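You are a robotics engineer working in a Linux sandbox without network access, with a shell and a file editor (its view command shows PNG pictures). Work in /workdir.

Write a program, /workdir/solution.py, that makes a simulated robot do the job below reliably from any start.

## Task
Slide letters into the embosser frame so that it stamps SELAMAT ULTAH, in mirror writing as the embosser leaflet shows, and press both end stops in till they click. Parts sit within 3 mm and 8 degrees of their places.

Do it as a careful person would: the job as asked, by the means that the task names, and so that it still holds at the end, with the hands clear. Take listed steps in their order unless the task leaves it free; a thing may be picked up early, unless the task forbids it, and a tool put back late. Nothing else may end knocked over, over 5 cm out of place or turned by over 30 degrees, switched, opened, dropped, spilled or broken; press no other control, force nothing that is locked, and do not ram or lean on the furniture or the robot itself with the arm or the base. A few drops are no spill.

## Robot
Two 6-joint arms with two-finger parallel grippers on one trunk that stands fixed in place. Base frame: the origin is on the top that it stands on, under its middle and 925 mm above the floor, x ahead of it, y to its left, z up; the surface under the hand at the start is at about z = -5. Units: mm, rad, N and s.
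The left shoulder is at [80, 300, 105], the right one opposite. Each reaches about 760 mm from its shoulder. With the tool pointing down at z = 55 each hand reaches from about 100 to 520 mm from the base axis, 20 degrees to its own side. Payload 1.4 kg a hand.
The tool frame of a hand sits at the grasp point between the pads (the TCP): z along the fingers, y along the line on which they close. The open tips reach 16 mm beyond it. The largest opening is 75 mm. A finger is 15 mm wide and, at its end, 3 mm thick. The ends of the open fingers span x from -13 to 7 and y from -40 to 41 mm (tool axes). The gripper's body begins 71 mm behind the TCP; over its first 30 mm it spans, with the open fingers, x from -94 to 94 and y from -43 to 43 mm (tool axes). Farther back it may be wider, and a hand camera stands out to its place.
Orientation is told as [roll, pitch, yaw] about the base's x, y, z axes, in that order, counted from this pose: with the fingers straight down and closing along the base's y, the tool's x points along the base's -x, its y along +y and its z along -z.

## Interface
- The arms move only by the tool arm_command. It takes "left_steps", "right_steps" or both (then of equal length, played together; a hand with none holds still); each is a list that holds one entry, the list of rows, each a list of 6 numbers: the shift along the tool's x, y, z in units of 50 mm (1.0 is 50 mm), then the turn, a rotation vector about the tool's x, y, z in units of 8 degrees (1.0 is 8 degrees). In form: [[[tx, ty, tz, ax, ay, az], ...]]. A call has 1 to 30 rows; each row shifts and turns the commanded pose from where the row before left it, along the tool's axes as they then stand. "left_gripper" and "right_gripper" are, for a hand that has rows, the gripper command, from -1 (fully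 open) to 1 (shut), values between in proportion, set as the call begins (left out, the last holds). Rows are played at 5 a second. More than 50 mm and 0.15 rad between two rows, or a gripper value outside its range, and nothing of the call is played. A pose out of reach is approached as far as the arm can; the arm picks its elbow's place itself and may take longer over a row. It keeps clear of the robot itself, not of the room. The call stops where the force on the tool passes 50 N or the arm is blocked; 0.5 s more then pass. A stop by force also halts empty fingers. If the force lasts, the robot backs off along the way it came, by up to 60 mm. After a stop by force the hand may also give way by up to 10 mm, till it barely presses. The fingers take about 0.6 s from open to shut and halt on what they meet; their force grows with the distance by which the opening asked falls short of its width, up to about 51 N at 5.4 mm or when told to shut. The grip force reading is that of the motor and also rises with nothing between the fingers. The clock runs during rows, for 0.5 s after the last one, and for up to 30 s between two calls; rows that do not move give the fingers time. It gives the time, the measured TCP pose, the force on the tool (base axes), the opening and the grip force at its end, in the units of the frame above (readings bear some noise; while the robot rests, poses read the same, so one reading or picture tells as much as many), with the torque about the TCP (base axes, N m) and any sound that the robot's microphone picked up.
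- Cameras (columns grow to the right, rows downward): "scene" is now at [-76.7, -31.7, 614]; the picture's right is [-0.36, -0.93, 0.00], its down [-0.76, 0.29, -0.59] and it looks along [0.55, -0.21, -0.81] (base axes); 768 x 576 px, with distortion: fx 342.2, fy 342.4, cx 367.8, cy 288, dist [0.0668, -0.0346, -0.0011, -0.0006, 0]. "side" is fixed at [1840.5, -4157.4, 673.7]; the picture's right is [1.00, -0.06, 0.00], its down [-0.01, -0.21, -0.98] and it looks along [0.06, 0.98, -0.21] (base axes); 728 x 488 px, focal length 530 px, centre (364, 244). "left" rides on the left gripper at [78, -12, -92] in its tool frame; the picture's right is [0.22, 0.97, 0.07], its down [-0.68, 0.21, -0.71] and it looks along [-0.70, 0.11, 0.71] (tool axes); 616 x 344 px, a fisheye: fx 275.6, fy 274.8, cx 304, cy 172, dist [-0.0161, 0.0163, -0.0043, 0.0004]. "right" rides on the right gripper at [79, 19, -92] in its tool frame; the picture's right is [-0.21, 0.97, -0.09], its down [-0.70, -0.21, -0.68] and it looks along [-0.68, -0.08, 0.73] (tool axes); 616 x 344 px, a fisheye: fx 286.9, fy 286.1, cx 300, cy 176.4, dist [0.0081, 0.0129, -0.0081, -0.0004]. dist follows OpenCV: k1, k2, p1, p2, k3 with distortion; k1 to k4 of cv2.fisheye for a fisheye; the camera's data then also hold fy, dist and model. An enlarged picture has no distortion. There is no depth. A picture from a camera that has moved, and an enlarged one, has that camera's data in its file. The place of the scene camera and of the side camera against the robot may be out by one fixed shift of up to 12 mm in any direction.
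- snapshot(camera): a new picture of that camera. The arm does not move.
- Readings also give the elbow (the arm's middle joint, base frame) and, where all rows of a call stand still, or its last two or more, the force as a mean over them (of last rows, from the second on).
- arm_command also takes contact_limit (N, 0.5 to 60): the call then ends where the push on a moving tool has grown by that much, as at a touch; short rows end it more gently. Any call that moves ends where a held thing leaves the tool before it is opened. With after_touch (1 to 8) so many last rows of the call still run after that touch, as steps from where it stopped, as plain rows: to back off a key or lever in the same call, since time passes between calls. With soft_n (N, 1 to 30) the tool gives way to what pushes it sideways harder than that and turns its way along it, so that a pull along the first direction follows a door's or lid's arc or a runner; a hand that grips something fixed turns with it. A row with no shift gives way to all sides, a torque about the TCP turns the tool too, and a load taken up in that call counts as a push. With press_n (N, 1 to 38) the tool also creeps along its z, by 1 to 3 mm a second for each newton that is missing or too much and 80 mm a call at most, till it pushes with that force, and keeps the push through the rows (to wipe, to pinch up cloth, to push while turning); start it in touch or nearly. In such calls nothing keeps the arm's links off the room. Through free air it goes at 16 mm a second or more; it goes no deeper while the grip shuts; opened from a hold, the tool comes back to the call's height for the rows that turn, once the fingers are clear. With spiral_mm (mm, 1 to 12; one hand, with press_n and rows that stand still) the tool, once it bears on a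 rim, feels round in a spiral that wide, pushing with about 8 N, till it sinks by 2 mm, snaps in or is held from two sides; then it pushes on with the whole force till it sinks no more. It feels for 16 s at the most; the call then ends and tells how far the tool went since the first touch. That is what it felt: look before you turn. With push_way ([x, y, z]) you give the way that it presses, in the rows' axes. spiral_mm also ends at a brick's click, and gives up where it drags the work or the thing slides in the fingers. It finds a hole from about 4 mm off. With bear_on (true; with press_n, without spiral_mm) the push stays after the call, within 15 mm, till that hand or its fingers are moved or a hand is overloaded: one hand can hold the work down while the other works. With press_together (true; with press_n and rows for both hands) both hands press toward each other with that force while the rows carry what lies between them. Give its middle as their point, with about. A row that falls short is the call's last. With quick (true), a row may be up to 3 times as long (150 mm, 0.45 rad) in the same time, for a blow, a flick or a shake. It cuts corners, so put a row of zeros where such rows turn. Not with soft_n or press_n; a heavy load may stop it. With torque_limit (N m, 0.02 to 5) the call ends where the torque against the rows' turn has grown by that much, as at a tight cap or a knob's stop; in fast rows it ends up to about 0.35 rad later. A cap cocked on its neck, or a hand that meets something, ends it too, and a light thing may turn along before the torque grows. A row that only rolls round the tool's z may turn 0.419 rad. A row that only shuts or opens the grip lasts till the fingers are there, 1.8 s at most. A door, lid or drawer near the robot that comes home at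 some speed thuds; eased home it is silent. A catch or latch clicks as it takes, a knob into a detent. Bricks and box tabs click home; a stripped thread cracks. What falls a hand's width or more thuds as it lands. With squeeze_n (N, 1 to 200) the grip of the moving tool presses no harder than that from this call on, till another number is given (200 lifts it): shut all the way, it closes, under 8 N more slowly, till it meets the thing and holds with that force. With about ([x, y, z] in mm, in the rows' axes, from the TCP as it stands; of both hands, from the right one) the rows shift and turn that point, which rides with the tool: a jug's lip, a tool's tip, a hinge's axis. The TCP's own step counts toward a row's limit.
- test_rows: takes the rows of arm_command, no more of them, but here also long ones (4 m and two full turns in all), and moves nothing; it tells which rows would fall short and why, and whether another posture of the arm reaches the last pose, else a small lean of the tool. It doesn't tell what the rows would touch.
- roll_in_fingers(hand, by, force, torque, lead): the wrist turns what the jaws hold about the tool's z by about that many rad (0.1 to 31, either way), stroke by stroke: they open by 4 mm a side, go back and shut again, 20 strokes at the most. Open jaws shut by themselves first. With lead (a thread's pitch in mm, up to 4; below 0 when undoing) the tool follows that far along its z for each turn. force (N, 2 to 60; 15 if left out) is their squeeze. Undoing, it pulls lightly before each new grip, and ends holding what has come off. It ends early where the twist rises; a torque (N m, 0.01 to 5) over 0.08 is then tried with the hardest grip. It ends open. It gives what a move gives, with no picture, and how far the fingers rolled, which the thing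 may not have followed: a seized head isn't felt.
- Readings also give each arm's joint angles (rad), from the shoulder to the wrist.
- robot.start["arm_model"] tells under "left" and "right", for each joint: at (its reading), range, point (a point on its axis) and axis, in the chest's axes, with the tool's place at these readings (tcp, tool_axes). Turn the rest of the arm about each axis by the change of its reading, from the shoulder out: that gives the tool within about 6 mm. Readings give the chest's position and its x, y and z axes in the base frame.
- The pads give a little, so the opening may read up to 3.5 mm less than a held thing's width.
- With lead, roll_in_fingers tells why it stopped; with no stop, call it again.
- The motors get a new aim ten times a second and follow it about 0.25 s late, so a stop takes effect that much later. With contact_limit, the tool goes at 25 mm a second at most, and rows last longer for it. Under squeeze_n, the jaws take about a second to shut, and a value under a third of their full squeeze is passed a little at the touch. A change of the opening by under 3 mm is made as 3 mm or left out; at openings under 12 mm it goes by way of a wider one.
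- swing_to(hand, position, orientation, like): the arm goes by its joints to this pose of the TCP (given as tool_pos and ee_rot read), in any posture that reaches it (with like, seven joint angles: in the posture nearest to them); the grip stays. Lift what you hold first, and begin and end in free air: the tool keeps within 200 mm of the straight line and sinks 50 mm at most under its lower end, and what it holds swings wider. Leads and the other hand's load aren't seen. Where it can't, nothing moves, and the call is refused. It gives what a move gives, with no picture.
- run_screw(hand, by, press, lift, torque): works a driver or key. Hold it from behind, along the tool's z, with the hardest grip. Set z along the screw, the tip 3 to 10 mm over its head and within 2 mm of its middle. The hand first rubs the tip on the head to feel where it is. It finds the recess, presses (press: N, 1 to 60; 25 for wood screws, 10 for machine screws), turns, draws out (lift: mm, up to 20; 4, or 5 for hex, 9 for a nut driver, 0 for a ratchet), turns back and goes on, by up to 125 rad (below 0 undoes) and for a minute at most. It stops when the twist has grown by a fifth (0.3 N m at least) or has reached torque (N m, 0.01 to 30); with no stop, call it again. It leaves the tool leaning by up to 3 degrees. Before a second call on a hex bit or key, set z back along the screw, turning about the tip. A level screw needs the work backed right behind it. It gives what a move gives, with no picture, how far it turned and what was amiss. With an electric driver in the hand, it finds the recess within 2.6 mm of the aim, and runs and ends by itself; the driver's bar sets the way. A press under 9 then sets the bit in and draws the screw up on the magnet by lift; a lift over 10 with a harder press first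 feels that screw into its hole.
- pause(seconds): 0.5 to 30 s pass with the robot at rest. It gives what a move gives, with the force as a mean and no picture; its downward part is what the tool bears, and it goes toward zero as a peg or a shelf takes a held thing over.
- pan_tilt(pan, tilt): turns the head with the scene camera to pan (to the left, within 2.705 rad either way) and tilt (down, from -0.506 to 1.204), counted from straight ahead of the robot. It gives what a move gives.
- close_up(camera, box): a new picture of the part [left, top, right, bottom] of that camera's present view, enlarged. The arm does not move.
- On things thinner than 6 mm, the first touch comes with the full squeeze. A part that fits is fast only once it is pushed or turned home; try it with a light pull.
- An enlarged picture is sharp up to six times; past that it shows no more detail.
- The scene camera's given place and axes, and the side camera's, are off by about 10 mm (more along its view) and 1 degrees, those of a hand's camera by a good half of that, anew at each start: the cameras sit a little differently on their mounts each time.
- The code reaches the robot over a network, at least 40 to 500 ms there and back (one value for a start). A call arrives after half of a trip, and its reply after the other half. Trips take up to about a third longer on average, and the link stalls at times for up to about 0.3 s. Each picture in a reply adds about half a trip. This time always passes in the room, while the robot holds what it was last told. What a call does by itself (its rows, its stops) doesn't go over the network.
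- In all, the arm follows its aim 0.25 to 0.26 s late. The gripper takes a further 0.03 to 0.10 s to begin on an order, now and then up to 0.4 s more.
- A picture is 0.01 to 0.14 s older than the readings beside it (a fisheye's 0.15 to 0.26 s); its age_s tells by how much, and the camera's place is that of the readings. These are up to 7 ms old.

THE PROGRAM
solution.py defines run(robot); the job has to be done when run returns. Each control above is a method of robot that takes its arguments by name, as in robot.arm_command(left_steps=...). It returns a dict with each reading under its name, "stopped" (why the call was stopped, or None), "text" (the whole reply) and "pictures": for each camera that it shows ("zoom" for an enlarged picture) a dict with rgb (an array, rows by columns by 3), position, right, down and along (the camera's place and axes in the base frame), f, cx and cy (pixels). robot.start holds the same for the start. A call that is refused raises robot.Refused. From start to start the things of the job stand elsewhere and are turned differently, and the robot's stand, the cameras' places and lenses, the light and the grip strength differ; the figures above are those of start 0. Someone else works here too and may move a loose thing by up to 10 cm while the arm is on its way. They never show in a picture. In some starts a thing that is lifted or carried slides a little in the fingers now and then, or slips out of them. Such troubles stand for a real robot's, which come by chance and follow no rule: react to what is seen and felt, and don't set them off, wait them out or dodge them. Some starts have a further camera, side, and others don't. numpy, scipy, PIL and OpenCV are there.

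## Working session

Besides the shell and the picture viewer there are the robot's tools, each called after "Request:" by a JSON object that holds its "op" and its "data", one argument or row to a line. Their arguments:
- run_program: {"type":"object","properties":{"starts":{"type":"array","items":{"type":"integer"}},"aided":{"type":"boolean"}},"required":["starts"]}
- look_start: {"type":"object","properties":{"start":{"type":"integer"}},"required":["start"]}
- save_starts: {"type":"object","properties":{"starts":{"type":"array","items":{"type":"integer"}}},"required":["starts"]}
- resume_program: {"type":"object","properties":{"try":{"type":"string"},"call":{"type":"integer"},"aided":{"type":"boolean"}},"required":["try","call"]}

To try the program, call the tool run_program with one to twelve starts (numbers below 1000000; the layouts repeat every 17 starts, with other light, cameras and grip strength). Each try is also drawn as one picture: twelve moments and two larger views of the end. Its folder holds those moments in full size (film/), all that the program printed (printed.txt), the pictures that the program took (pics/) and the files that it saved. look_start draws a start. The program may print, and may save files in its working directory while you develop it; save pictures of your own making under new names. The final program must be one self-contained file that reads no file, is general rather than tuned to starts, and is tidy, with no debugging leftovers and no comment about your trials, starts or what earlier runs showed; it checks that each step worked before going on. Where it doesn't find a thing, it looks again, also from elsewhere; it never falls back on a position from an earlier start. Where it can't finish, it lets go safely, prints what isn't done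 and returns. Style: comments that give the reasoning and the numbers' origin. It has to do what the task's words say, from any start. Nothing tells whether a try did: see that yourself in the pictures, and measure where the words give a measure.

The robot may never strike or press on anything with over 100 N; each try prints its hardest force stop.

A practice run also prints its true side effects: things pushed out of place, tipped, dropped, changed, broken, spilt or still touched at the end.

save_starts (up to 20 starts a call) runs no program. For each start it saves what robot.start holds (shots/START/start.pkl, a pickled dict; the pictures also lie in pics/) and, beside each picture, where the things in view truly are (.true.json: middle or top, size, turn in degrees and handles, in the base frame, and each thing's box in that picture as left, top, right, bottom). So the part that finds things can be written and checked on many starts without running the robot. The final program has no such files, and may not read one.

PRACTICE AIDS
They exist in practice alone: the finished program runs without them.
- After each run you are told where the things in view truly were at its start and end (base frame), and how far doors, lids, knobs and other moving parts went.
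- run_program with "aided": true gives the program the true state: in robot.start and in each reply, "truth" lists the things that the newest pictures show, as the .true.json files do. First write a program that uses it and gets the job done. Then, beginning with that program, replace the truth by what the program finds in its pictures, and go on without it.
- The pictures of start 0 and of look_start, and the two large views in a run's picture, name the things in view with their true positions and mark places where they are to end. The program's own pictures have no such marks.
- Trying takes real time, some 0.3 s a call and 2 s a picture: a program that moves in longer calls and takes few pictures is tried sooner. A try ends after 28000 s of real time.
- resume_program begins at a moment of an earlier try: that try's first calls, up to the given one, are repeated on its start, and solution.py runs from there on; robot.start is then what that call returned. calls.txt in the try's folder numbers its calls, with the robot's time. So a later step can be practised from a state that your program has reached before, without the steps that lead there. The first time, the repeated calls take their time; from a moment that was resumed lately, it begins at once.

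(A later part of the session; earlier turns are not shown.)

```bash
cd /workdir; cat dev/src/p5_parts.py dev/src/p6_plan.py
```

```text
# ---------------------------------------------------------------------------------------------
# Finding the loose parts
# ---------------------------------------------------------------------------------------------

class Part:
    def __init__(self, kind, pose, board):
        self.kind, self.pose, self.solid = kind, pose, board.solids[kind]
        self.size = body_of(kind) * board.scale

    @property
    def middle(self):
        return apply(self.pose, [0, 0, self.size[Z] / 2])

    @property
    def upright(self):
        return self.pose[Z, Z] > 0.9


def resting_poses(kind, board):
    """The ways in which a part can lie on a level face, upright first, each with its middle over
    the origin, and with the yaw after which it looks the same again."""
    solid = board.solids[kind]
    if kind == STOP:
        turns = [(np.eye(4), np.pi), (turn(Y, np.pi / 2), np.pi), (turn(X, np.pi / 2), np.pi)]
    else:
        # On its front or back, a tile rests on the rim of its foot and the top edge of its body.
        rim, height = ((TILE_FOOT - TILE_BODY) * board.scale)[1:] * [0.5, -1]
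        turns = [(np.eye(4), np.pi), (turn(Y, np.pi / 2), 2 * np.pi),
                 (turn(X, np.pi / 2 + np.arctan2(rim, height)), 2 * np.pi)]
    poses = []
    for turned, period in turns:
        pose = turned @ shift(z=-body_of(kind)[Z] * board.scale[Z] / 2)
        poses.append((shift(z=-apply(pose, solid.corners)[:, Z].min()) @ pose, period))
    return poses


def spot_parts(picture, board, known, on_table):
    """The places at which a wide picture shows something of a part's size, other than the known
    parts: on the board, and if asked on the table round it."""
    camera, cell, board_colour = picture.camera, 2.0, picture.arm.board_colour
    things = [(board.holder, board.seat)] + [(part.solid, part.pose) for part in known]
    hidden = picture.behind_hand() | picture.cover([(solid, inv(camera) @ pose) for solid, pose in things], 4)
    reach = np.arange(-300, 301, cell)
    points = level_table(camera[X, 3] + reach, camera[Y, 3] + reach, board.top + TILE_BODY[Z] * board.scale[Z] / 2)
    colours, shown = picture.colours(points, hidden)
    rays = points - place_of(camera)
    beyond = board.beyond_edge(points + rays * (board.top - points[..., 2:]) / rays[..., 2:])
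    # The blue field ends 8 mm inside the board's edge.
    odd = ~is_blue(colours, board_colour) & (beyond < -11)
    # Against rim and table a part is a small patch with sharp edges, less warm in colour than they are.
    red, blue = tints(colours, board_colour)
    warmth = cv2.blur((2 * red - blue).astype(np.float32), (2, 2))
    disc = cv2.getStructuringElement(cv2.MORPH_ELLIPSE, (23, 23))
    sharp = cv2.dilate(cv2.morphologyEx(warmth, cv2.MORPH_GRADIENT, np.ones((3, 3))), np.ones((9, 9))) > 0.2
    patch = (cv2.morphologyEx(warmth, cv2.MORPH_BLACKHAT, disc) > 0.13) & sharp | is_teal(colours, board_colour)
    odd |= (patch & (beyond >= -11) & (beyond < (130 if on_table else 25)) & ~is_blue(colours, board_colour)
            & (colours[..., 1] > 0.8 * board_colour[1]) & (apply(inv(board.leaflet), points)[..., Y] < -15))
    odd = cv2.morphologyEx((odd & shown).astype(np.float32), cv2.MORPH_OPEN, np.ones((3, 3)))
    # Flatter than 30 degrees, a view tells too little of where a thing is.
    density = cv2.GaussianBlur(odd, (0, 0), 8 / cell) * (unit(rays)[..., Z] < -0.5)
    places = []
    while density.max() > 0.45:
        places.append(points[np.unravel_index(density.argmax(), density.shape)])
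        density[length(points - places[-1]) < 26] = 0
    return places


def edge_maps(picture, shrink, hidden):
    """For each of twelve directions, how surely an edge runs across it near each pixel of the
    picture made smaller. What is hidden counts as half sure."""
    small = cv2.resize(np.sqrt(picture.rgb), None, fx=shrink, fy=shrink, interpolation=cv2.INTER_AREA)
    along_x, along_y = (cv2.Sobel(small, cv2.CV_32F, *order) / 8 for order in ((1, 0), (0, 1)))
    whole = np.sqrt((along_x ** 2 + along_y ** 2).sum(2)) + 1e-6
    hidden = cv2.resize(hidden, small.shape[1::-1], interpolation=cv2.INTER_NEAREST)
    maps = []
    for angle in np.arange(12) * np.pi / 12:
        slope = length(along_x * np.cos(angle) + along_y * np.sin(angle))
        sure = slope ** 2 / (slope ** 2 + 0.2 ** 2) * (slope / whole) ** 10
        maps.append(cv2.GaussianBlur(np.where(hidden, 0.3, sure).astype(np.float32), (0, 0), 0.6))
    return maps


def likely_poses(picture, board, kind, place, hidden):
    """The few resting poses near a place whose edges match the picture best."""
    view = inv(picture.camera)
    # At 1.5 pixels a mm, steps of 10 degrees leave no edge more than two pixels off.
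    shrink = min(1.0, 1.5 * apply(view, place)[Z] / picture.focal)
    maps = [np.pad(each, 30, constant_values=0.3) for each in edge_maps(picture, shrink, hidden)]
    half, span = TILE_BODY[Z] * board.scale[Z] / 2, np.arange(-22, 23)
    found = []
    for number, (rest, period) in enumerate(resting_poses(kind, board)):
        for yaw in np.arange(0, period - 0.01, 10 * DEG):
            edges = Edges(picture, board.solids[kind], view @ shift(*place) @ shift(z=-half) @ turn(Z, yaw) @ rest)
            ways = (np.arctan2(edges.normals[:, 1], edges.normals[:, 0]) / np.pi * 12).round().astype(int) % 12
            corners = ((edges.pixels + 0.5) * shrink).astype(int) + 30 + span[0]
            score = sum((maps[way][v:v + len(span), u:u + len(span)] for way, (u, v) in zip(ways, corners)),
                        np.zeros((len(span), len(span)))) / (len(ways) + 10)
            v, u = np.unravel_index(score.argmax(), score.shape)
            middle = picture.pixels(apply(view, place)) + span[[u, v]] / shrink
            floor = board.floor(picture.on_level(middle, board.top + half))
            x, y, _ = picture.on_level(middle, floor + half)
            found.append((score.max(), number, shift(x, y, floor) @ turn(Z, yaw) @ rest))
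    found.sort(key=lambda each: -each[0])
    upright = next(each for each in found if each[1] == 0)
    return [upright[2]] + [each[2] for each in found[:4] if each is not upright]


def fit_resting(picture, solid, pose, hidden, reach):
    """As fit, for a part that rests on something level, in base axes."""
    camera = picture.camera
    fitted, share = fit(picture, solid, inv(camera) @ pose, hidden, [reach, reach, 0.5, 0.005, 0.005, 0.15], reach,
                        inv(camera) @ shift(*place_of(pose)))
    return camera @ fitted, share


def read_letter(picture, board, pose, hidden, quarter_turns=range(4)):
    """Which letter an upright tile bears, the pose with that letter's way up, and how well it matches."""
    view = inv(picture.camera)
    across = np.linspace(-9, 9, 37) * board.scale[X]
    face = picture.pixels(apply(view @ pose, level_table(across, across, TILE_BODY[Z] * board.scale[Z])))
    shown = picture.inside(face) & (read(hidden, face) == 0)
    # Green parts the brown strokes from the cream face even where gloss makes them pale.
    green = read(picture.rgb, face)[..., 1][shown]
    if shown.mean() < 0.6:
        return BLANK, pose, 0.0
    dark = -np.clip(green / (np.percentile(green, 85) + 1), 0.55, 0.95)
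    found = []
    for letter, quarters in itertools.product(STROKES, quarter_turns):
        turned = pose @ turn(Z, quarters * np.pi / 2)
        strokes = read(picture.cover([(board.solids[letter], view @ turned)], 0, only=DARK), face)[shown]
        match = unit(strokes - strokes.mean()) @ unit(dark - dark.mean())
        found.append((letter, turned, match))
    return max(found, key=lambda each: each[2])


def identify(picture, board, place):
    """The part that a close-up shows near a place, or None."""
    hidden = picture.behind_hand()
    near = np.arange(-10.0, 11)
    colours, shown = picture.colours(level_table(near, near, 0.0) + place, hidden)
    kind = STOP if (is_teal(colours, picture.arm.board_colour) & shown).sum() > 0.3 * shown.sum() else BLANK
    fits = [fit_resting(picture, board.solids[kind], pose, hidden, 1.5)
            for pose in likely_poses(picture, board, kind, place, hidden)]
    if kind == BLANK:
        letter, pose, match = read_letter(picture, board, fits[0][0], hidden)
        if match > 0.35:
            pose, share = fit_resting(picture, board.solids[letter], pose, hidden, 1.5)
            again, _, match = read_letter(picture, board, pose, hidden)
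            if again == letter and match > 0.65 and share > 0.4:
                return Part(letter, pose, board)
    # The sides of a stop are nearly alike, and one that is still on the board has hardly tumbled.
    favour = 0.1 * (board.beyond_edge(place) < 0)
    pose, share = max(fits, key=lambda each: each[1] + favour * each[0][Z, Z])
    part = Part(kind, pose, board)
    return part if share > 0.55 and (kind == STOP or not part.upright) else None


# ---------------------------------------------------------------------------------------------
# Planning
#
# A grip is the tool's pose in a part's axes. To go into the frame a part is held across the
# channel, with the fingertips just above the lips. Where no arm can take a part that way and
# also reach the frame, it is first put down elsewhere, turned as needed, or stood up.
# ---------------------------------------------------------------------------------------------

HOVER = 25.0                    # a grasp begins and ends this far above the part, where the camera sees all of it
LIP_CLEARANCE = 2.5             # of the fingertips, when the part that they hold stands in the channel
OPENING_MARGIN = 11.0           # the fingers open this much wider than a part
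# The hand is a cone of about 45 degrees round its fingertips, which limits its tilt.
MAX_TILT = 35 * DEG

# tool is the pose at which the part is grasped; release is where to put it down, if not in the frame.
Plan = namedtuple("Plan", "cost part arm tool grip release", defaults=[None] * 5)


def hand_points(gap):
    """Points on the hand's outside in tool axes, and the extra margin that each should keep."""
    lines = []
    for side in (-1, 1):
        tip, middle, root = ([np.array([x, side * (gap / 2 + outer), z]) for x in (back, front)]
                             for z, back, front, _, outer in FINGER)
        lines += [tuple(tip), *zip(tip, middle), *zip(middle, root)]
    fingers = np.vstack([sample_lines(lines, 7.0)[0], *(line for line in lines[::5])])
    # The gripper's body as the task gives it; behind that the camera's bracket and the wrist.
    body = np.vstack([np.stack(grid(np.linspace(-94, 94, 9), np.linspace(-43, 43, 5), [-71.0]), 1),
                      np.stack(grid([-94.0, 110], [-50.0, 0, 50], [-105.0, -135]), 1),
                      np.stack(grid([-90.0, 0], [-45.0, 45], [-210.0]), 1)])
    return np.vstack([fingers, body]), np.r_[np.zeros(len(fingers)), np.full(len(body), 5.0)]


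def box(pose, x, y, z):
    """An obstacle that spans these ranges in a pose's axes, as its middle's pose and half its size."""
    ranges = np.array([x, y, z], float)
    return pose @ shift(*ranges.mean(1)), np.abs(np.diff(ranges)[:, 0]) / 2


def width_in(part, grip):
    return np.abs(grip[:3, Y]) @ part.size


def grips_for(part, closings, tilts, height):
    """Grips that close along each of these directions of the part, with the hand tilted toward its
    camera by each of these angles and the fingers' lowest corner at this height above the floor."""
    # Toward a tile's letter, the fingers keep off the rims of its foot when it lies on its side.
    aim = np.array([0, 0, part.size[Z] * (0.5 if part.kind == STOP else 0.65)])
    tips = np.array([(x, 0, FINGER[0][0]) for x in FINGER[0][1:3]])
    grips = []
    for closing, tilt in itertools.product(closings, tilts):
        up = unit(part.pose[Z, :3] - (part.pose[Z, :3] @ closing) * closing)
        grip = np.eye(4)
        grip[:3, :3] = np.stack([np.cross(closing, -up), closing, -up], 1)
        grip = grip @ turn(Y, -tilt)
        grip[:3, 3] = aim - apply(grip, PAD_MIDDLE)
        grip[:3, 3] += up * (height + (part.solid.corners @ up).min() - (apply(grip, tips) @ up).min())
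        grips.append(grip)
    return np.array(grips)


class Planner:
    def __init__(self, board, arms, loose):
        self.board, self.arms, self.loose = board, arms, loose

    def obstacles(self, arm, without):
        board, world = self.board, np.eye(4)
        (frame_x, frame_y), (holder_x, holder_y) = FRAME_HALF * board.scale[X], HOLDER_HALF * board.scale[X]
        filled = (FRAME_TOP - CHANNEL_DEPTH + LETTER_TOP) * board.scale[Z]
        boxes = [box(world, (-2000, 2000), (-2000, 2000), (-500, board.table)),
                 box(board.middle, (-board.half[X], board.half[X]), (-board.half[Y], board.half[Y]), (-100, 0)),
                 box(board.seat, (-holder_x, holder_x), (-holder_y, holder_y), (-100, HOLDER_TOP * board.scale[Z])),
                 box(board.seat, (-frame_x, frame_x), (-frame_y, frame_y), (-100, filled)),
                 box(board.leaflet, (-330, 330), (0, 300), (-50, 330)),
                 box(world, (-100, 65), (-65, 65), (-100, 700))]        # the scene camera's post
        for other in self.arms:
            base = shift(*(other.base + other.errors[6:9])[:2])
            boxes.append(box(base, (-100, 40), (-110, 110), (-100, 20)))
            # The other arm is parked, with its hand in front of its base.
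            boxes.append(box(base, (-100, 50), (-50, 50), (-100, 150)) if other is arm
                         else box(base, (-200, 240), (-60, 60), (90, 600)))
            # Bottles and boxes may stand beyond the board's ends, outside the arms' own lanes.
            side = np.sign(other.base[Y])
            end = max(side * board.middle[Y, 3] + board.half[X] + 75, 380)
            boxes.append(box(world, (-2000, 2000), (side * end, side * 2000), (-100, 400)))
        for part in self.loose:
            if part is not without:
                low, high = part.solid.corners.min(0), part.solid.corners.max(0)
                boxes.append(box(part.pose, *zip(low, high)))
        return boxes

    def distance(self, arm, points, without=None):
        """From points to the nearest obstacle."""
        return np.min([(np.abs((points - place_of(pose)) @ pose[:3, :3]) - half).max(-1)
                       for pose, half in self.obstacles(arm, without)], 0)

    def clearance(self, arm, tools, gap, without=None):
        points, margins = hand_points(gap)
        return (self.distance(arm, apply(tools, points), without) - margins).min(-1)

    def cost(self, arm, tools, gap, without=None, lifted=False):
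        """How awkward it is to come down to these tool poses; infinite where it can't be done."""
        hovers = shift(z=HOVER) @ tools
        leeway = np.minimum(arm.leeway(tools), arm.leeway(hovers))
        clear = np.zeros(leeway.shape)
        clear[leeway > 0] = self.clearance(arm, (hovers if lifted else tools)[leeway > 0], gap, without)
        cost = 10 * np.maximum(0.2 - leeway, 0) + 0.5 * np.maximum(5 - clear, 0)
        return np.where((leeway > 0) & (clear > 1), cost, np.inf)

    def frame_grips(self, part, places):
        """For each arm, the grips on an upright part with which it reaches these poses in the frame:
        as they are at the grasp, as they count at the frame, and their costs."""
        tilts = np.arange(4, 29, 4) * DEG
        height = CHANNEL_DEPTH * self.board.scale[Z] + LIP_CLEARANCE
        # Held 2.5 mm behind its middle, a tile meets its neighbour before the fingers do.
        grips = shift(0 if part.kind == STOP else -2.5) @ grips_for(part, [np.eye(3)[Y], -np.eye(3)[Y]], tilts, height)
        # At 12 degrees the wrist is right above the part, so a push doesn't bend it aside.
        tilt_cost = np.tile(((tilts - 12 * DEG) / (14 * DEG)) ** 2, 2)
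        for arm in self.arms:
            costs = self.cost(arm, np.array(places)[:, None] @ grips, part.size[Y], lifted=True).max(0)
            # The hand needs some leeway at the frame to lean the part into its pocket.
            good = costs < 1.0
            for yaw in (0, np.pi) if part.kind in SAME_HALF_TURNED else (0,):
                yield arm, turn(Z, yaw) @ grips[good], grips[good], (costs + tilt_cost)[good]

    def direct(self, part, places):
        """The best way to take a part straight to these poses in the frame."""
        best = Plan(np.inf)
        for arm, at_grasp, grips, costs in self.frame_grips(part, places) if part.upright else ():
            tools = part.pose @ at_grasp
            costs = costs + self.cost(arm, tools, part.size[Y] + OPENING_MARGIN, part) + self.detour(arm, tools)
            if costs.min(initial=np.inf) < best.cost:
                best = Plan(costs.min(), part, arm, tools[costs.argmin()], grips[costs.argmin()])
        return best

    @staticmethod
    def detour(arm, tools):
        """A small cost for leaving the arm's present posture, so that equal plans don't take turns."""
        return 0.7 * np.minimum(np.abs(arm.joints_for(shift(z=HOVER) @ tools) - arm.joints).max(-1) / 0.3, 1)

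    def free_spots(self, part):
        """Some places on the board with room round them, the nearer to the robot's midline the better."""
        board = self.board
        x, y = grid(*(np.arange(45 - half, half - 45, 10) for half in board.half))
        spots = apply(board.middle, np.stack([x, y, 0 * x], 1))
        room = (np.abs(apply(inv(board.seat), spots)[:, :2]) - HOLDER_HALF * board.scale[X]).max(1)
        for other in self.loose:
            if other is not part:
                room = np.minimum(room, length(spots - place_of(other.pose)) - 15)
        merit = np.minimum(room, 45) - 0.12 * length(spots[:, :2] - [300, 0]) - 100 * (room < 24)
        chosen = []
        for _ in range(10):
            chosen.append(spots[merit.argmax()])
            merit[length(spots - chosen[-1]) < 45] = -np.inf
        return np.array(chosen)

    @staticmethod
    def loose_grips(part, tilts):
        """Grips on any two opposite faces of a part that stand about upright."""
        closings = [way for way in (*np.eye(3), *-np.eye(3)) if abs(part.pose[Z, :3] @ way) < 0.35]
        return grips_for(part, closings, tilts, 6.0)

    def raising_grips(self, part):
        """The grips with which a lying part can be stood up: tilted as far as can be toward its top."""
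        grips = self.loose_grips(part, [-MAX_TILT, MAX_TILT])
        return grips[(np.abs(grips[:, Z, Y]) < 0.5) & (grips[:, Z, Z] < -0.2)]

    def indirect(self, part, places):
        """The best way to put a part down so that it is a step nearer to going into the frame."""
        spots = shift(*self.free_spots(part).T)[:, None] @ turn(Z, np.arange(0, 360, 20) * DEG)
        spots = spots.reshape(-1, 4, 4)
        standing = Part(part.kind, np.eye(4), self.board)
        gap = part.size.max() + OPENING_MARGIN

        def resting(turned):
            middle = apply(turned, [0, 0, part.size[Z] / 2])
            return spots @ shift(*-middle[:2], -apply(turned, part.solid.corners)[:, Z].min()) @ turned

        def next_cost(poses, choices):
            costs = [(extra + self.cost(arm, poses[:, None] @ grips, gap, part)).min(1, initial=np.inf)
                     for arm, grips, _, extra in choices]
            # Where no next step is in reach, coming nearer to the middle is a step too.
            return np.minimum(np.min(costs, 0), 8 + length(place_of(poses)[:, :2] - [300, 0]) / 50)

        to_frame = next_cost(spots, self.frame_grips(standing, places))
        grips = self.loose_grips(part, np.linspace(-MAX_TILT, MAX_TILT, 11))
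        if part.upright:
            options = [(grips, lambda _: spots, to_frame)]
        else:
            def raised(grip):
                # Tilted as far the other way, the hand leaves it within 35 degrees of upright,
                # from where it falls onto its foot.
                tilt = np.arctan2(grip[Z, X], -grip[Z, Z])
                return resting(grip @ turn(Y, np.sign(tilt) * MAX_TILT - tilt) @ inv(grip))

            lying, raising = resting(part.pose), self.raising_grips(part)
            options = [(raising, raised, to_frame),
                       (grips, lambda _: lying, 14 + next_cost(lying, [(arm, raising, None, 0) for arm in self.arms]))]
        best = Plan(np.inf)
        for arm, (grips, releases_for, later) in itertools.product(self.arms, options):
            tools = part.pose @ grips
            gaps = [width_in(part, grip) + OPENING_MARGIN for grip in grips]
            picks = np.array([self.cost(arm, tool[None], opening, part)[0] for tool, opening in zip(tools, gaps)])
            picks += self.detour(arm, tools) + 4 * (1 + tools[:, Z, Z]) + np.abs(grips[:, Z, Y])
            for k in np.argsort(picks)[:12]:
                if picks[k] + later.min() < best.cost:
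                    releases = releases_for(grips[k])
                    costs = picks[k] + self.cost(arm, releases @ grips[k], gaps[k], part) + later
                    if costs.min() < best.cost:
                        best = Plan(costs.min(), part, arm, tools[k], grips[k], releases[costs.argmin()])
        return best

    def route(self, arm, goal):
        """A path for the joints to a goal, with the hand and what it holds above the filled frame."""
        board = self.board
        # A held part hangs up to 12 mm under the fingertips; 14 mm more allow for the arm's lag.
        height = board.top + (FRAME_TOP - CHANNEL_DEPTH + LETTER_TOP) * board.scale[Z] + 26
        points = hand_points(arm.gap)[0]
        share = np.linspace(0, 1, 25)[:, None]
        routes = []
        # Folding the arm on the way keeps the hand off the leaflet; stretching it, off the robot.
        for fold in (0, 0.15, -0.15, 0.3, -0.3, 0.5):
            path = arm.joints + share * (goal - arm.joints) + 4 * share * (1 - share) * fold * np.array([0, -1, 1.3, -0.3, 0, 0])
            for _ in range(4):
                # Leaning the shoulder back lifts the hand without taking any joint nearer to its end.
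                tools = arm.true_pose(path)
                low = np.maximum(height - apply(tools, points)[..., Z].min(1), 0)
                path[:, 1] -= low / np.maximum(length(place_of(tools) - arm.base), 150)
            path = np.clip(path, JOINT_LOW, JOINT_HIGH)
            routes.append((min(self.clearance(arm, arm.true_pose(path[2:-2]), arm.gap).min(), 12), path))
            if routes[-1][0] >= 12:
                break
        path = np.vstack([arm.joints, max(routes, key=lambda each: each[0])[1], goal])
        # Rows of at most 30 mm and 0.12 rad, shorter at both ends so that the soft arm doesn't overshoot.
        tools = arm.true_pose(path)
        steps = np.array([to_step(step) for step in inv(tools[:-1]) @ tools[1:]])
        rows = np.r_[0, np.cumsum(np.maximum(length(steps[:, :3]) / 30, length(steps[:, 3:]) / 0.12)
                                  * np.r_[2, np.ones(len(steps) - 2), 2] + 1e-6)]
        marks = np.linspace(0, rows[-1], int(rows[-1]) + 2)[1:]
        return list(np.stack([np.interp(marks, rows, joint) for joint in path.T], 1))
```

```bash
cd /workdir; cat dev/src/p7_job.py dev/x_ins.py dev/hooks.py dev/rec.py dev/logs.py dev/ed.py dev/build.py
```

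```text
# ---------------------------------------------------------------------------------------------
# Fetching parts
# ---------------------------------------------------------------------------------------------

# Tool poses for the right arm, mirrored for the left, as x, y, z, yaw and tilt in degrees. They lie
# between the arms' lanes, which is free at any start, and vary each joint enough to calibrate it.
SURVEY = [(300, -250, 130, -40, 0), (370, -200, 110, 30, 10), (300, -150, 130, 115, 0), (340, -50, 110, 80, 18),
          (250, -50, 130, 35, 0), (370, -80, 115, -10, 12)]
PARKED = (215, -300, 128, 0, 0)


def posture(arm, x, y, z, yaw, tilt):
    side = -np.sign(arm.base[Y])
    pose = shift(x, side * y, z) @ turn(Z, side * yaw * DEG) @ FINGERS_DOWN @ turn(Y, -tilt * DEG)
    return np.clip(arm.solve(pose), JOINT_LOW, JOINT_HIGH)


def survey(arm):
    """Calibrates an arm's camera, takes it over the board and parks it. Returns the pictures."""
    arm.find_command()
    mounted = arm.calibrate_mount()
    pictures = [arm.look_around()]
    for view in (*SURVEY, PARKED):
        goal = posture(arm, *view)
        arm.follow(list(np.linspace(arm.joints, goal, int(np.abs(goal - arm.joints).max() / 0.11) + 2)[1:]), rest=2)
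        mounted = mounted or arm.calibrate_mount()
        pictures.append(arm.look_around())
    if not mounted:
        raise Trouble(f"the {arm.name} camera doesn't show its fingers")
    return pictures


class Bench:
    """Keeps track of the loose parts and fetches them. One arm works at a time; the other is parked."""

    def __init__(self, board, arms):
        self.board, self.arms, self.loose = board, arms, []
        self.planner = Planner(board, arms, self.loose)
        self.working, self.searches = None, 0

    def travel(self, arm, joints):
        if self.working is not arm:
            self.park()
        self.working = arm
        step = to_step(inv(arm.tool) @ arm.true_pose(joints))
        if length(step[:3]) < 20 and length(step[3:]) < 0.25:
            arm.move(arm.true_pose(joints))
        else:
            arm.follow(self.planner.route(arm, joints), rest=2)

    def park(self):
        if self.working:
            self.travel(self.working, posture(self.working, *PARKED))
        self.working = None

    def note(self, part):
        """Enters a part just seen, in place of whatever was believed to be there."""
        self.loose[:] = [other for other in self.loose if length(other.middle - part.middle) > 15] + [part]

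    def scan(self, arm, on_table):
        """Identifies all that is new in the view of a hand."""
        wide = arm.look_around()
        eye, new = place_of(wide.camera), []
        for place in spot_parts(wide, self.board, self.loose, on_table)[:14]:
            if all(length(np.cross(part.middle - eye, unit(place - eye))) > 18 for part in new):
                part = identify(arm.look_at(place, 100), self.board, place)
                if part:
                    new.append(part)
                    self.note(part)

    def view_of(self, point, yaw):
        """The nearer arm, and a posture in which its camera looks down on a point, turned by about
        this yaw from the arm's heading."""
        arm = min(self.arms, key=lambda each: length(point - each.base))
        heading = np.arctan2(*(point - arm.base)[1::-1])
        radii, heights, yaws, tilts = grid(np.arange(180, 560, 30), [100, 128], yaw * np.array([0, 0.5, 1]),
                                           np.arange(0, 31, 10) * DEG)
        tools = (shift(*arm.base[:2]) @ turn(Z, heading) @ shift(radii, 0, heights) @ turn(Z, yaws)
                 @ FINGERS_DOWN @ turn(Y, -tilts))
        # The best view is 15 degrees ahead of the tool's z, well clear of the fingers.
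        rays = unit(apply(inv(tools), point) - place_of(arm.mount))
        costs = (length(rays - [-0.26, 0, 0.97]) + 0.3 * np.abs(yaws - yaw) + 0.5 * tilts - heights / 500
                 + 10 * (arm.leeway(tools) < 0) + np.maximum(15 - self.planner.clearance(arm, tools, arm.gap), 0))
        return arm, np.clip(arm.joints_for(tools[costs.argmin()]), JOINT_LOW, JOINT_HIGH)

    def search(self, wanted):
        """Looks the board over until the wanted parts are known. Each search looks from other sides
        than the last, and all but the first take in the table round the board."""
        yaw, spread = ((0.0, 0.55), (0.0, 1.05), (1.3, 0.9), (-1.3, 0.9))[self.searches % 4]
        views = [(x, y * spread) for k, x in enumerate((0.8, 0.27, -0.27, -0.8)) for y in ((-1, 1), (1, -1))[k % 2]]
        if self.working and self.working.base[Y] > 0:
            views.reverse()
        self.searches += 1
        for view in views:
            known = Counter(part.kind for part in self.loose)
            if sum((Counter(wanted) - known).values()) <= known[BLANK]:
                return
            arm, joints = self.view_of(apply(self.board.middle, [*(view * self.board.half), 0]), yaw)
            self.travel(arm, joints)
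            self.scan(arm, on_table=self.searches > 1)

    def plan(self, kind, places):
        """The next move toward having a part of this kind at these poses in the frame."""
        for _ in range(5):
            # A tile on its side may be the missing letter.
            for sought in (kind,) if kind == STOP else (kind, BLANK):
                parts = [part for part in self.loose if part.kind == sought]
                best = min([self.planner.direct(part, places) for part in parts] + [Plan(np.inf)], key=lambda plan: plan.cost)
                if best.cost > 4:
                    for plan in (self.planner.indirect(part, places) for part in parts):
                        best = plan if plan.cost + 3 * (best.release is None) < best.cost else best
                if best.arm:
                    return best
            self.loose[:] = [part for part in self.loose if part.kind not in (kind, BLANK)]
            self.search([kind])
        raise Trouble(f"no {kind} is to be found within reach")

    def fetch(self, kind, places):
        """Picks up a part so that it can go to these poses. Returns the plan by which it is held."""
        seen = None
        for _ in range(30):
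            plan = self.plan(kind, places)
            arm, hover = plan.arm, shift(z=HOVER) @ plan.tool
            step = to_step(inv(arm.tool) @ hover)
            if plan.part is not seen or length(step[:3]) > 15 or length(step[3:]) > 0.2:
                # The part may have been moved since it was seen, so the grasp is planned anew on a last look.
                self.travel(arm, arm.joints_for(hover))
                arm.set_gap(width_in(plan.part, plan.grip) + OPENING_MARGIN)
                seen = self.look_again(arm, plan.part)
                continue
            seen = None
            self.pick(plan)
            if plan.release is None:
                return plan
            self.put_down(plan)
        raise Trouble(f"the {kind} can't be brought into a grip for the frame")

    def look_again(self, arm, part):
        """Replaces what is believed of a part by what is seen in its place. Returns that, if anything."""
        self.loose[:] = [other for other in self.loose if other is not part]
        seen = identify(arm.look_at(part.middle, 100), self.board, part.middle)
        if seen:
            self.note(seen)
        else:
            self.scan(arm, on_table=True)
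        return seen

    def pick(self, plan):
        arm, width = plan.arm, width_in(plan.part, plan.grip)
        hover = shift(z=HOVER) @ plan.tool
        if length(place_of(arm.tool) - place_of(hover)) > 4:
            arm.move(hover)
        arm.settle(plan.tool, 2.0, 1.0)
        arm.set_gap(0)
        self.loose.remove(plan.part)
        arm.move(hover, speed=60, free=False)
        if not width - 5 < arm.gap < width + 4:
            raise Trouble(f"the fingers hold {arm.gap:.1f} mm, not the {plan.part.kind}'s {width:.1f}")

    def in_hand(self, picture, plan):
        """The held part's pose in the tool's axes. It can only slide and turn along the pads."""
        tool = inv(plan.arm.mount)
        pose, share = fit(picture, plan.part.solid, tool @ inv(plan.grip), picture.behind_hand(),
                          [2.5, 0.5, 2.5, 0.015, 0.15, 0.015], 4.0, tool @ shift(*PAD_MIDDLE))
        if share < 0.4:
            raise Trouble(f"the {plan.part.kind} isn't in the fingers as it was grasped")
        return plan.arm.mount @ pose

    def put_down(self, plan):
        arm = plan.arm
        self.travel(arm, arm.joints_for(shift(z=HOVER) @ plan.release @ plan.grip))
        held = self.in_hand(arm.look(FINGERTIPS, 0.35), plan)
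        tool = plan.release @ plan.grip
        tool = shift(z=self.board.top - apply(tool @ held, plan.part.solid.corners)[:, Z].min()) @ tool
        arm.move(tool, speed=60, free=False)
        arm.set_gap(width_in(plan.part, plan.grip) + OPENING_MARGIN)
        arm.move(shift(z=HOVER) @ tool, free=False)
        self.look_again(arm, Part(plan.part.kind, tool @ held, self.board))
def run(robot):
    robot=_hook(robot)
    arms=[Arm(robot,n) for n in('right','left')]
    board=Board([p for a in arms for p in survey(a)],arms)
    bench=Bench(board,arms); bench.search([*ROWS[0],*ROWS[1],STOP,STOP])
    seated=[]
    def sight(plan,inside):
        arm=plan.arm; p=arm.look([0,0,35],0.5); tool=inv(arm.mount); sol=plan.part.solid
        others=p.behind_hand()|p.cover([(q.solid,inv(p.camera)@q.pose) for q in seated],6)
        pose,sh=fit(p,sol.above(8*board.scale[Z]) if inside else sol,tool@inv(plan.grip),p.behind_hand(),[2.5,.5,2.5,.015,.15,.015],4.,tool@shift(*PAD_MIDDLE))
        fr,sh2=fit(p,board.outline,inv(p.camera)@board.frame,others|p.cover([(sol,pose)],4),[2,2,2,.008,.008,.008],3.)
        LOG('  sight',round(sh,2),round(sh2,2),'slip',S6(plan.grip@arm.mount@pose),'frame',S6(inv(board.frame)@p.camera@fr),'rel',S6(inv(fr@target)@pose),'F',arm.reply[arm.name+'_ft_force'])
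        return arm.mount@pose,p.camera@fr
    for row,word in enumerate(('SEL','U')):
        for i,k in enumerate((*word,STOP)):
            x0=ROW_START[row]+POCKET[X]/2
            pocket=board.in_channel(row,x0); home=pocket if k==STOP else board.in_channel(row,ROW_END[row]-10-20*i)
            plan=bench.fetch(k,[board.frame@pocket,board.frame@home]); arm=plan.arm; d=CHANNEL_DEPTH*board.scale[Z]
            lean=turn(X,-6*DEG)@turn(Y,-5*DEG); target=pocket
            bench.travel(arm,arm.joints_for(board.frame@pocket@shift(1.5,-2,d+9)@lean@plan.grip))
            held,frame=sight(plan,False); P=frame@pocket; G=inv(held); plan=plan._replace(grip=G)
            arm.settle(P@shift(1.5,-2,d+5)@lean@G,1.2,1.5); sight(plan,False)
            arm.move(P@shift(1.5,-2,d-3)@lean@G,speed=30,free=False); sight(plan,True)
            arm.move(P@shift(-4,4,d-4)@lean@G,speed=20,free=False); sight(plan,True)
            arm.move(P@shift(-3,3,-2)@G,speed=20,free=False); sight(plan,True)
            arm.move(P@shift(0,0,-2)@G,speed=20,free=False); sight(plan,True)
            target=home
            if k==STOP:
                for f in 8,16,30:
                    arm._play([arm.command]*8,press_n=f); LOG([l for l in arm.reply['text'].split('\n') if not l.startswith(('left_','right_','chest','head'))],list(arm.reply)[:4]); sight(plan,True)
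                    if 'click' in arm.reply['text']: break
                arm.command_known=False; arm.find_command(); sight(plan,True)
            else:
                arm.move(frame@home@shift(5,0,-1)@G,speed=40,free=False); sight(plan,True)
                arm.move(frame@home@shift(0,0,0)@G,speed=40,free=False); sight(plan,True)
            arm.set_gap(plan.part.size[Y]+8)
            arm.move(shift(z=HOVER)@arm.tool,speed=60,free=False)
            seated.append(Part(k,board.frame@home,board))
            p=arm.look_at(seated[-1].middle,150); cov=p.behind_hand()|p.cover([(q.solid,inv(p.camera)@q.pose) for q in seated],6)
            fr,sh2=fit(p,board.outline,inv(p.camera)@board.frame,cov,[2,2,2,.008,.008,.008],3.)
            pose,sh=fit(p,plan.part.solid.above(8*board.scale[Z]),fr@home,p.behind_hand(),[3,1,2,.03,.03,.05],3.)
            LOG('  placed',round(sh,2),round(sh2,2),S6(inv(fr@home)@pose))
    bench.park()
# dev hooks: log what is seen
def _hook(robot):
    global LOG, fit, identify
    robot=Rec(robot); np.set_printoptions(precision=1,suppress=True,linewidth=200)
    lf=open('dev.txt','w')
    def LOG(*a): print(f'[{robot.n}]',*a,file=lf,flush=True)
    look=Arm.look
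    def look2(s,*a):
        p=look(s,*a); p.n=robot.n; robot.note(pic=s.name,joints=s.joints,gap=s.gap,errors=s.errors,mount=s.mount,colour=s.board_colour); return p
    Arm.look=look2
    fol=Arm.follow
    def fol2(s,path,*a,**k):
        j=s.joints; fol(s,path,*a,**k); robot.note(move=s.name,j0=j,path=np.array(path),joints=s.joints,bias=s.bias,db=s.dead_band,free=k.get('free',True),cmd=s.command)
    Arm.follow=fol2
    f0=fit
    def fit(p,shape,pose,*a):
        r=f0(p,shape,pose,*a)
        if not _hook.quiet: robot.note(fit=p.n,pixels=Edges(p,shape,r[0],a[0]).pixels.astype(np.float32),share=r[1],pose=r[0],guess=pose)
        return r
    _hook.quiet=False; i0=identify
    def identify(p,b,place,*a):
        _hook.quiet=True; r=i0(p,b,place,*a); _hook.quiet=False
        robot.note(fit=p.n,place=place,kind=r and r.kind,pose=r and r.pose,pixels=Edges(p,r.solid,inv(p.camera)@r.pose).pixels.astype(np.float32) if r else [])
        LOG('identify',place,*((r.kind,r.middle,round(yaw_of(r.pose)/DEG),round(r.pose[2,2],2)) if r else ('-',))); return r
    bi=Board.__init__
    def bi2(s,p,a):
        bi(s,p,a); robot.note(board={k:v for k,v in s.__dict__.items() if isinstance(v,(np.ndarray,float))})
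        LOG('board',to_step(s.seat)[:3],round(yaw_of(s.seat)/DEG,1),s.scale.round(3).tolist(),'leaflet',to_step(inv(s.middle)@s.leaflet)[1].round(),'corr',np.std([q.correction for q in p],0)/[1,1,1,DEG,DEG,DEG])
        for q in a: LOG(q.name,q.errors[:6]/DEG,q.errors[6:9])
    Board.__init__=bi2
    pk=Bench.pick
    def pk2(s,plan):
        LOG('pick',plan.part.kind,plan.arm.name,place_of(plan.tool),'tilt',round(-np.arcsin(plan.tool[2,0])/DEG),'cost',round(plan.cost,1),'to','frame' if plan.release is None else place_of(plan.release)); pk(s,plan); LOG('  gap',plan.arm.gap)
    Bench.pick=pk2
    ti=Trouble.__init__
    def ti2(s,*a): ti(s,*a); LOG('TROUBLE',*a)
    Trouble.__init__=ti2
    return robot
def S6(pose): return to_step(pose)/[1,1,1,DEG,DEG,DEG]
import pickle as _pk, time as _tm
class Rec:
    """dev only: logs every call and reply"""
    def __init__(s,robot):
        s._r=robot; s.start=robot.start; s.Refused=robot.Refused; s._f=open('log.pkl','wb'); s.n=0
        s._put('start',{},robot.start,0)
    def _put(s,name,kw,r,dt):
        q={k:v for k,v in r.items() if k!='pictures'}
        q['pictures']={c:{a:b for a,b in p.items() if a!='rgb'} for c,p in r.get('pictures',{}).items()}
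        _pk.dump((s.n,name,kw,q,dt),s._f); s._f.flush()
    def note(s,**kw):
        _pk.dump((s.n,'note',kw,{},0),s._f); s._f.flush()
    def __getattr__(s,name):
        f=getattr(s._r,name)
        def g(**kw):
            t=_tm.time(); s.n+=1
            try: r=f(**kw)
            except s.Refused as e:
                s._put(name,kw,{'refused':str(e)},_tm.time()-t); raise
            s._put(name,kw,r,_tm.time()-t); return r
        return g
import pickle,glob,cv2,numpy as np,os,json
np.set_printoptions(precision=2,suppress=True,linewidth=200)
def rundir(k,s=None):
    return sorted(glob.glob(f'/workdir/runs/{int(k):03d}_*'+('' if s is None else f'start{s}')))[0]
def load(k,s=None):
    d=rundir(k,s); f=open(d+'/log.pkl','rb'); o=[]
    while True:
        try: o.append(pickle.load(f))
        except Exception: break
    files=sorted(glob.glob(d+'/pics/*.png'),key=lambda f:int(os.path.basename(f).split('_')[0]))
    by={}
    for f in files: by.setdefault(os.path.basename(f)[:-4].split('_')[1],[]).append(f)
    for n,name,kw,r,dt in o:
        for c,p in r.get('pictures',{}).items():
            while by.get(c):
                f=by[c].pop(0); j=json.load(open(f[:-4]+'.json'))
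                if abs(j['f']-p['f'])<1e-6 and np.allclose(j['position'],p['position']) and j.get('age_s')==p.get('age_s'):
                    p['file']=f; break
    return o
def rgb(p): return cv2.imread(p['file'])[:,:,::-1].copy()
def sub(f,a,b):
    f=f if '/' in f or f.endswith('.py') else __import__('glob').glob(f'/workdir/dev/src/{f}_*.py')[0]
    s=open(f).read(); assert s.count(a)==1,(f,s.count(a),a); open(f,'w').write(s.replace(a,b))
def between(f,a,b,new):
    """replaces from the start of a up to (not including) b; b None = to the end"""
    f=__import__('glob').glob(f'/workdir/dev/src/{f}_*.py')[0]
    s=open(f).read(); assert s.count(a)==1,(f,s.count(a),a); i=s.index(a); j=len(s) if b is None else s.index(b,i+1)
    open(f,'w').write(s[:i]+new+s[j:])
import glob,sys
src=''.join(open(f).read() for f in sorted(glob.glob('/workdir/dev/src/p*.py')))
open('/workdir/dev/lib.py','w').write(src)
if len(sys.argv)>1 and sys.argv[1]!='final':
    src+='\n'+open('/workdir/dev/rec.py').read()+''.join(open('/workdir/dev/'+f).read() for f in sys.argv[1:])
if len(sys.argv)>1: open('/workdir/solution.py','w').write(src)
compile(src,'s','exec')
```

```bash
cd /workdir; for s in 0 13 23; do echo == $s; grep -v identify runs/010_start$s/dev.txt | cut -c1-260; done; ls runs/010_start0
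```

```text
== 0
[34] board [ 281.8 -120.1    5.6] -89.1 [1.075, 1.075, 1.04] leaflet 214.0 corr [0.5 0.3 0.6 0.2 0.2 0.1]
[34] right [-0.3 -0.3  1.6  4.1 -1.3  0.2] [4.5 0.3 0.2]
[34] left [ 0.1 -0.3  1.3  3.1 -1.1 -1. ] [-4.  -0.3 -0.4]
[76] pick S left [341.3 113.6  28.6] tilt 0 cost 0.1 to [268.8  53.4   5.6]
[79]   gap 20.7
[89] pick S right [271.8  51.6  32.8] tilt 12 cost 0.0 to frame
[95]   gap 19.5
[97]   sight 0.83 1.0 slip [ 1.6 -0.1  1.6 -0.9  1.   0.3] frame [-1.1 -0.9 -0.4 -0.2  0.2  0.2] rel [ 4.6 -2.4 15.3 -7.1 -4.4 -0. ] F [-1.3, -2.0, 0.9]
[101]   sight 0.83 1.0 slip [ 0.1 -0.1  0.1 -0.2  0.   0.2] frame [ 0.  -0.8 -0.9 -0.2  0.1 -0. ] rel [ 1.3 -1.8 12.  -6.3 -4.8  0.6] F [0.1, 0.3, -0.4]
[103]   sight 0.87 1.0 slip [-1.9  0.1 -1.  -0.5  1.2  0.1] frame [-0.3 -0.9 -0.4 -0.3  0.3  0.1] rel [-0.6 -0.6  2.6 -5.9 -3.7  0.3] F [0.7, -0.5, 2.7]
[105]   sight 0.86 1.0 slip [-1.9  0.1 -1.  -0.4  1.3  0. ] frame [-0.5 -0.3 -0.8 -0.2  0.2  0. ] rel [-1.8 -0.1  3.  -6.8 -4.4  0.3] F [-1.5, -3.7, -0.9]
[107]   sight 0.83 1.0 slip [-1.6  0.2 -0.8 -0.1  1.1  0. ] frame [-0.1 -0.4 -0.5 -0.3  0.2  0.2] rel [-2.   0.2  1.2 -0.5  0.5  0.2] F [1.7, 1.2, 2.7]
[109]   sight 0.82 0.99 slip [-1.5  0.1 -0.7 -0.2  1.1 -0. ] frame [-0.4 -0.7 -0.8 -0.2  0.2  0.2] rel [-1.9  0.2  1.3  0.3  1.3  0.2] F [2.2, 2.1, 3.0]
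[111]   sight 0.81 0.21 slip [-1.4  0.2 -0.8 -0.3 -1.1 -0. ] frame [ 0.9  2.1  1.  -0.4 -0.  -0.2] rel [-25.9   0.3   3.2   0.7   5.2   2.1] F [0.6, 7.2, 3.0]
[113]   sight 0.84 0.08 slip [-1.5  0.3 -0.9 -0.3 -1.2  0.1] frame [ 1.1 -0.4  1.2  0.1 -0.  -0.6] rel [-25.8   3.6   1.3   0.1   4.9   2.1] F [-0.5, 4.1, 2.6]
[116]   placed 0.33 0.15 [ 0.3  0.3  0.9  1.  -0.1  1.8]
[580] pick tile right [ 310.2 -276.6   28.1] tilt 7 cost 14.1 to [278.5  53.6  19.9]
[589] TROUBLE the right hand stays 8 mm off its aim
== 13
[34] board [349.   67.9   5.4] -94.3 [0.918, 0.918, 0.744] leaflet 173.0 corr [0.4 0.2 0.4 0.2 0.1 0.1]
[34] right [-0.2 -0.3  1.1  2.5 -0.7  5.4] [ 8.  -0.6  0.8]
[34] left [-0.2 -0.4  0.4 -0.  -1.3  1. ] [-7.8  0.6 -0.9]
[80] pick S right [432.6 -59.4  30.6] tilt 24 cost 0.8 to frame
[85]   gap 16.2
[87]   sight 0.83 0.93 slip [ 0.7  0.   1.1 -0.  -3.1 -0.1] frame [-0.7  2.5  2.4 -0.5  0.5  0.4] rel [15.7 -5.   8.4 -5.6 -9.2 -0.2] F [-1.2, -0.9, 0.9]
[95] TROUBLE the right hand stays 15 mm off its aim
== 23
[34] board [ 327.2 -114.2    3.4] -91.1 [1.012, 1.012, 0.996] leaflet 200.0 corr [0.4 0.2 0.5 0.2 0.2 0. ]
[34] right [ 0.2 -0.3  0.7  1.2 -0.3 -2.3] [1.3 1.7 0.5]
[34] left [-0.2 -0.3  0.6  1.4 -1.3  0.4] [-1.1 -1.6  0.1]
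[136] pick S right [ 290.7 -448.    31.7] tilt 12 cost 0.0 to frame
[143]   gap 18.2
[146]   sight 0.78 0.99 slip [ 0.9  0.1 -0.4  0.2  1.5 -0.3] frame [-1.3 -0.8  0.5 -0.4  0.5 -0.1] rel [ 3.5 -2.4 15.3 -5.2 -3.8 -0.7] F [-2.4, -2.1, -0.6]
[148]   sight 0.8 1.0 slip [ 0.2 -0.   0.2  0.1 -0.   0. ] frame [-1.6 -1.1  0.8 -0.5  0.6 -0. ] rel [ 1.2 -2.5 13.2 -5.6 -4.8  0.3] F [-1.3, -1.5, -0.1]
[150]   sight 0.84 1.0 slip [-0.6 -0.2 -0.1 -0.4  0.9 -0.3] frame [-1.7 -0.9  0.6 -0.6  0.6 -0.1] rel [-0.1 -2.   7.8 -5.9 -3.8 -0.1] F [2.1, 1.2, 6.4]
[152]   sight 0.81 1.0 slip [-0.7 -0.2 -0.1 -0.5  1.2 -0.4] frame [-1.6 -1.   0.2 -0.5  0.6 -0.1] rel [-1.4 -0.7  7.4 -6.8 -4.4 -0.2] F [-3.7, -2.3, -0.2]
[154]   sight 0.76 1.0 slip [-0.5 -0.2 -0.1 -0.7  0.6 -0.4] frame [-1.8 -0.1 -0.1 -0.3  0.6  0. ] rel [-0.8 -0.8  7.9 -1.   0.4 -1. ] F [2.0, 1.3, 4.3]
[156]   sight 0.83 1.0 slip [-0.5 -0.2 -0.1 -0.7  0.5 -0.4] frame [-1.7 -0.3 -1.  -0.4  0.5 -0. ] rel [-0.9 -0.8  8.  -0.6  0.8 -0.6] F [2.4, 1.5, 9.3]
[158]   sight 0.83 0.95 slip [ 0.5 -0.1  0.2 -0.2 -3.  -0.5] frame [ 0.8 -1.  -1.1 -0.6 -0.2 -0.1] rel [-10.    6.4   8.7   1.5   0.7   0.2] F [1.4, 2.8, 5.0]
[160]   sight 0.8 0.97 slip [-0.  -0.2  0.1 -0.5  0.1 -0.3] frame [ 1.5 -0.4 -1.6 -0.5 -0.3 -0.1] rel [-10.    6.2   8.5   1.3   3.    0. ] F [0.0, 0.7, 5.2]
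[163]   placed 0.27 0.92 [ 0.9 -0.3 -0.4 -0.   0.4 -1.1]
[166] pick E right [240.6  52.3  30.9] tilt 12 cost 0.1 to frame
[170]   gap 18.5
[172]   sight 0.75 1.0 slip [ 2.3  0.1  1.7 -0.3  0.1 -0.1] frame [-2.  -1.4  0.6 -0.3  0.5  0.2] rel [ 5.3 -1.6 16.3 -6.  -5.6 -0.1] F [-1.8, -1.8, -0.6]
[174]   sight 0.72 1.0 slip [0.4 0.  0.4 0.1 0.2 0.2] frame [-1.6 -1.2  1.  -0.5  0.5  0. ] rel [ 2.  -1.8 12.4 -5.9 -4.7  0.5] F [0.5, 0.0, 1.3]
[176]   sight 0.79 1.0 slip [-0.1 -0.2  0.6 -0.4  1.2 -0.2] frame [-1.6 -1.2  0.4 -0.5  0.6  0.1] rel [ 1.4 -1.8  7.5 -6.2 -4.  -0.1] F [1.2, 1.2, 5.2]
[178]   sight 0.75 1.0 slip [ 0.2 -0.2  0.7 -0.4  1.3 -0.3] frame [-1.7 -0.8  0.4 -0.3  0.7 -0. ] rel [-1.  -0.2  5.5 -7.  -4.4  0. ] F [-2.5, -2.3, 0.2]
[180]   sight 0.69 0.99 slip [-0.1 -0.2  0.1 -0.5  0.4 -0.3] frame [-1.9 -0.1  0.3 -0.3  0.6  0. ] rel [-1.5  0.1  0.4 -1.  -0.3 -0.2] F [0.9, 0.9, 0.6]
[182]   sight 0.69 0.95 slip [ 0.3 -0.2  0.4 -0.5  0.2 -0.2] frame [-1.6 -0.6  0.5 -0.4  0.6 -0. ] rel [-1.1 -0.1  0.8 -0.2  0.4  0.1] F [2.3, 2.1, 1.7]
[184]   sight 0.7 0.13 slip [ 1.1 -0.2  0.8 -0.3 -2.7 -0.5] frame [-0.6  0.1 -0.5 -0.  -0.1 -0.3] rel [-96.5   1.7  42.7   0.9  19.7   2.4] F [-3.4, 21.1, 11.6]
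[186]   sight 0.7 0.11 slip [ 1.1 -0.2  0.8 -0.4 -3.1 -0.4] frame [-0.6 -0.2 -0.  -0.  -0.   0. ] rel [-97.3   2.   39.7   0.2  19.1   2.5] F [-4.3, 19.0, 12.3]
[189]   placed 0.33 0.97 [-0.9 -0.1 -0.4  0.1 -0.1  0.6]
[192] pick L right [ 377.7 -288.2   25.9] tilt 0 cost 0.0 to [298.6  46.    3.4]
[196]   gap 19.3
[204] pick L right [301.   46.9  31.1] tilt 12 cost 0.0 to frame
[208]   gap 18.5
[210]   sight 0.84 0.96 slip [ 2.5 -0.1  2.8 -0.4  0.7 -0.8] frame [ 1.6  0.4  4.8  0.1  2.7 -0.9] rel [-2.5 -0.3 22.5 -4.7 -6.2  0.1] F [-3.3, -3.0, 5.0]
[218] TROUBLE the right hand stays 10 mm off its aim
calls.txt
dev.txt
film
film.png
log.pkl
pics
printed.txt
solution.py
```

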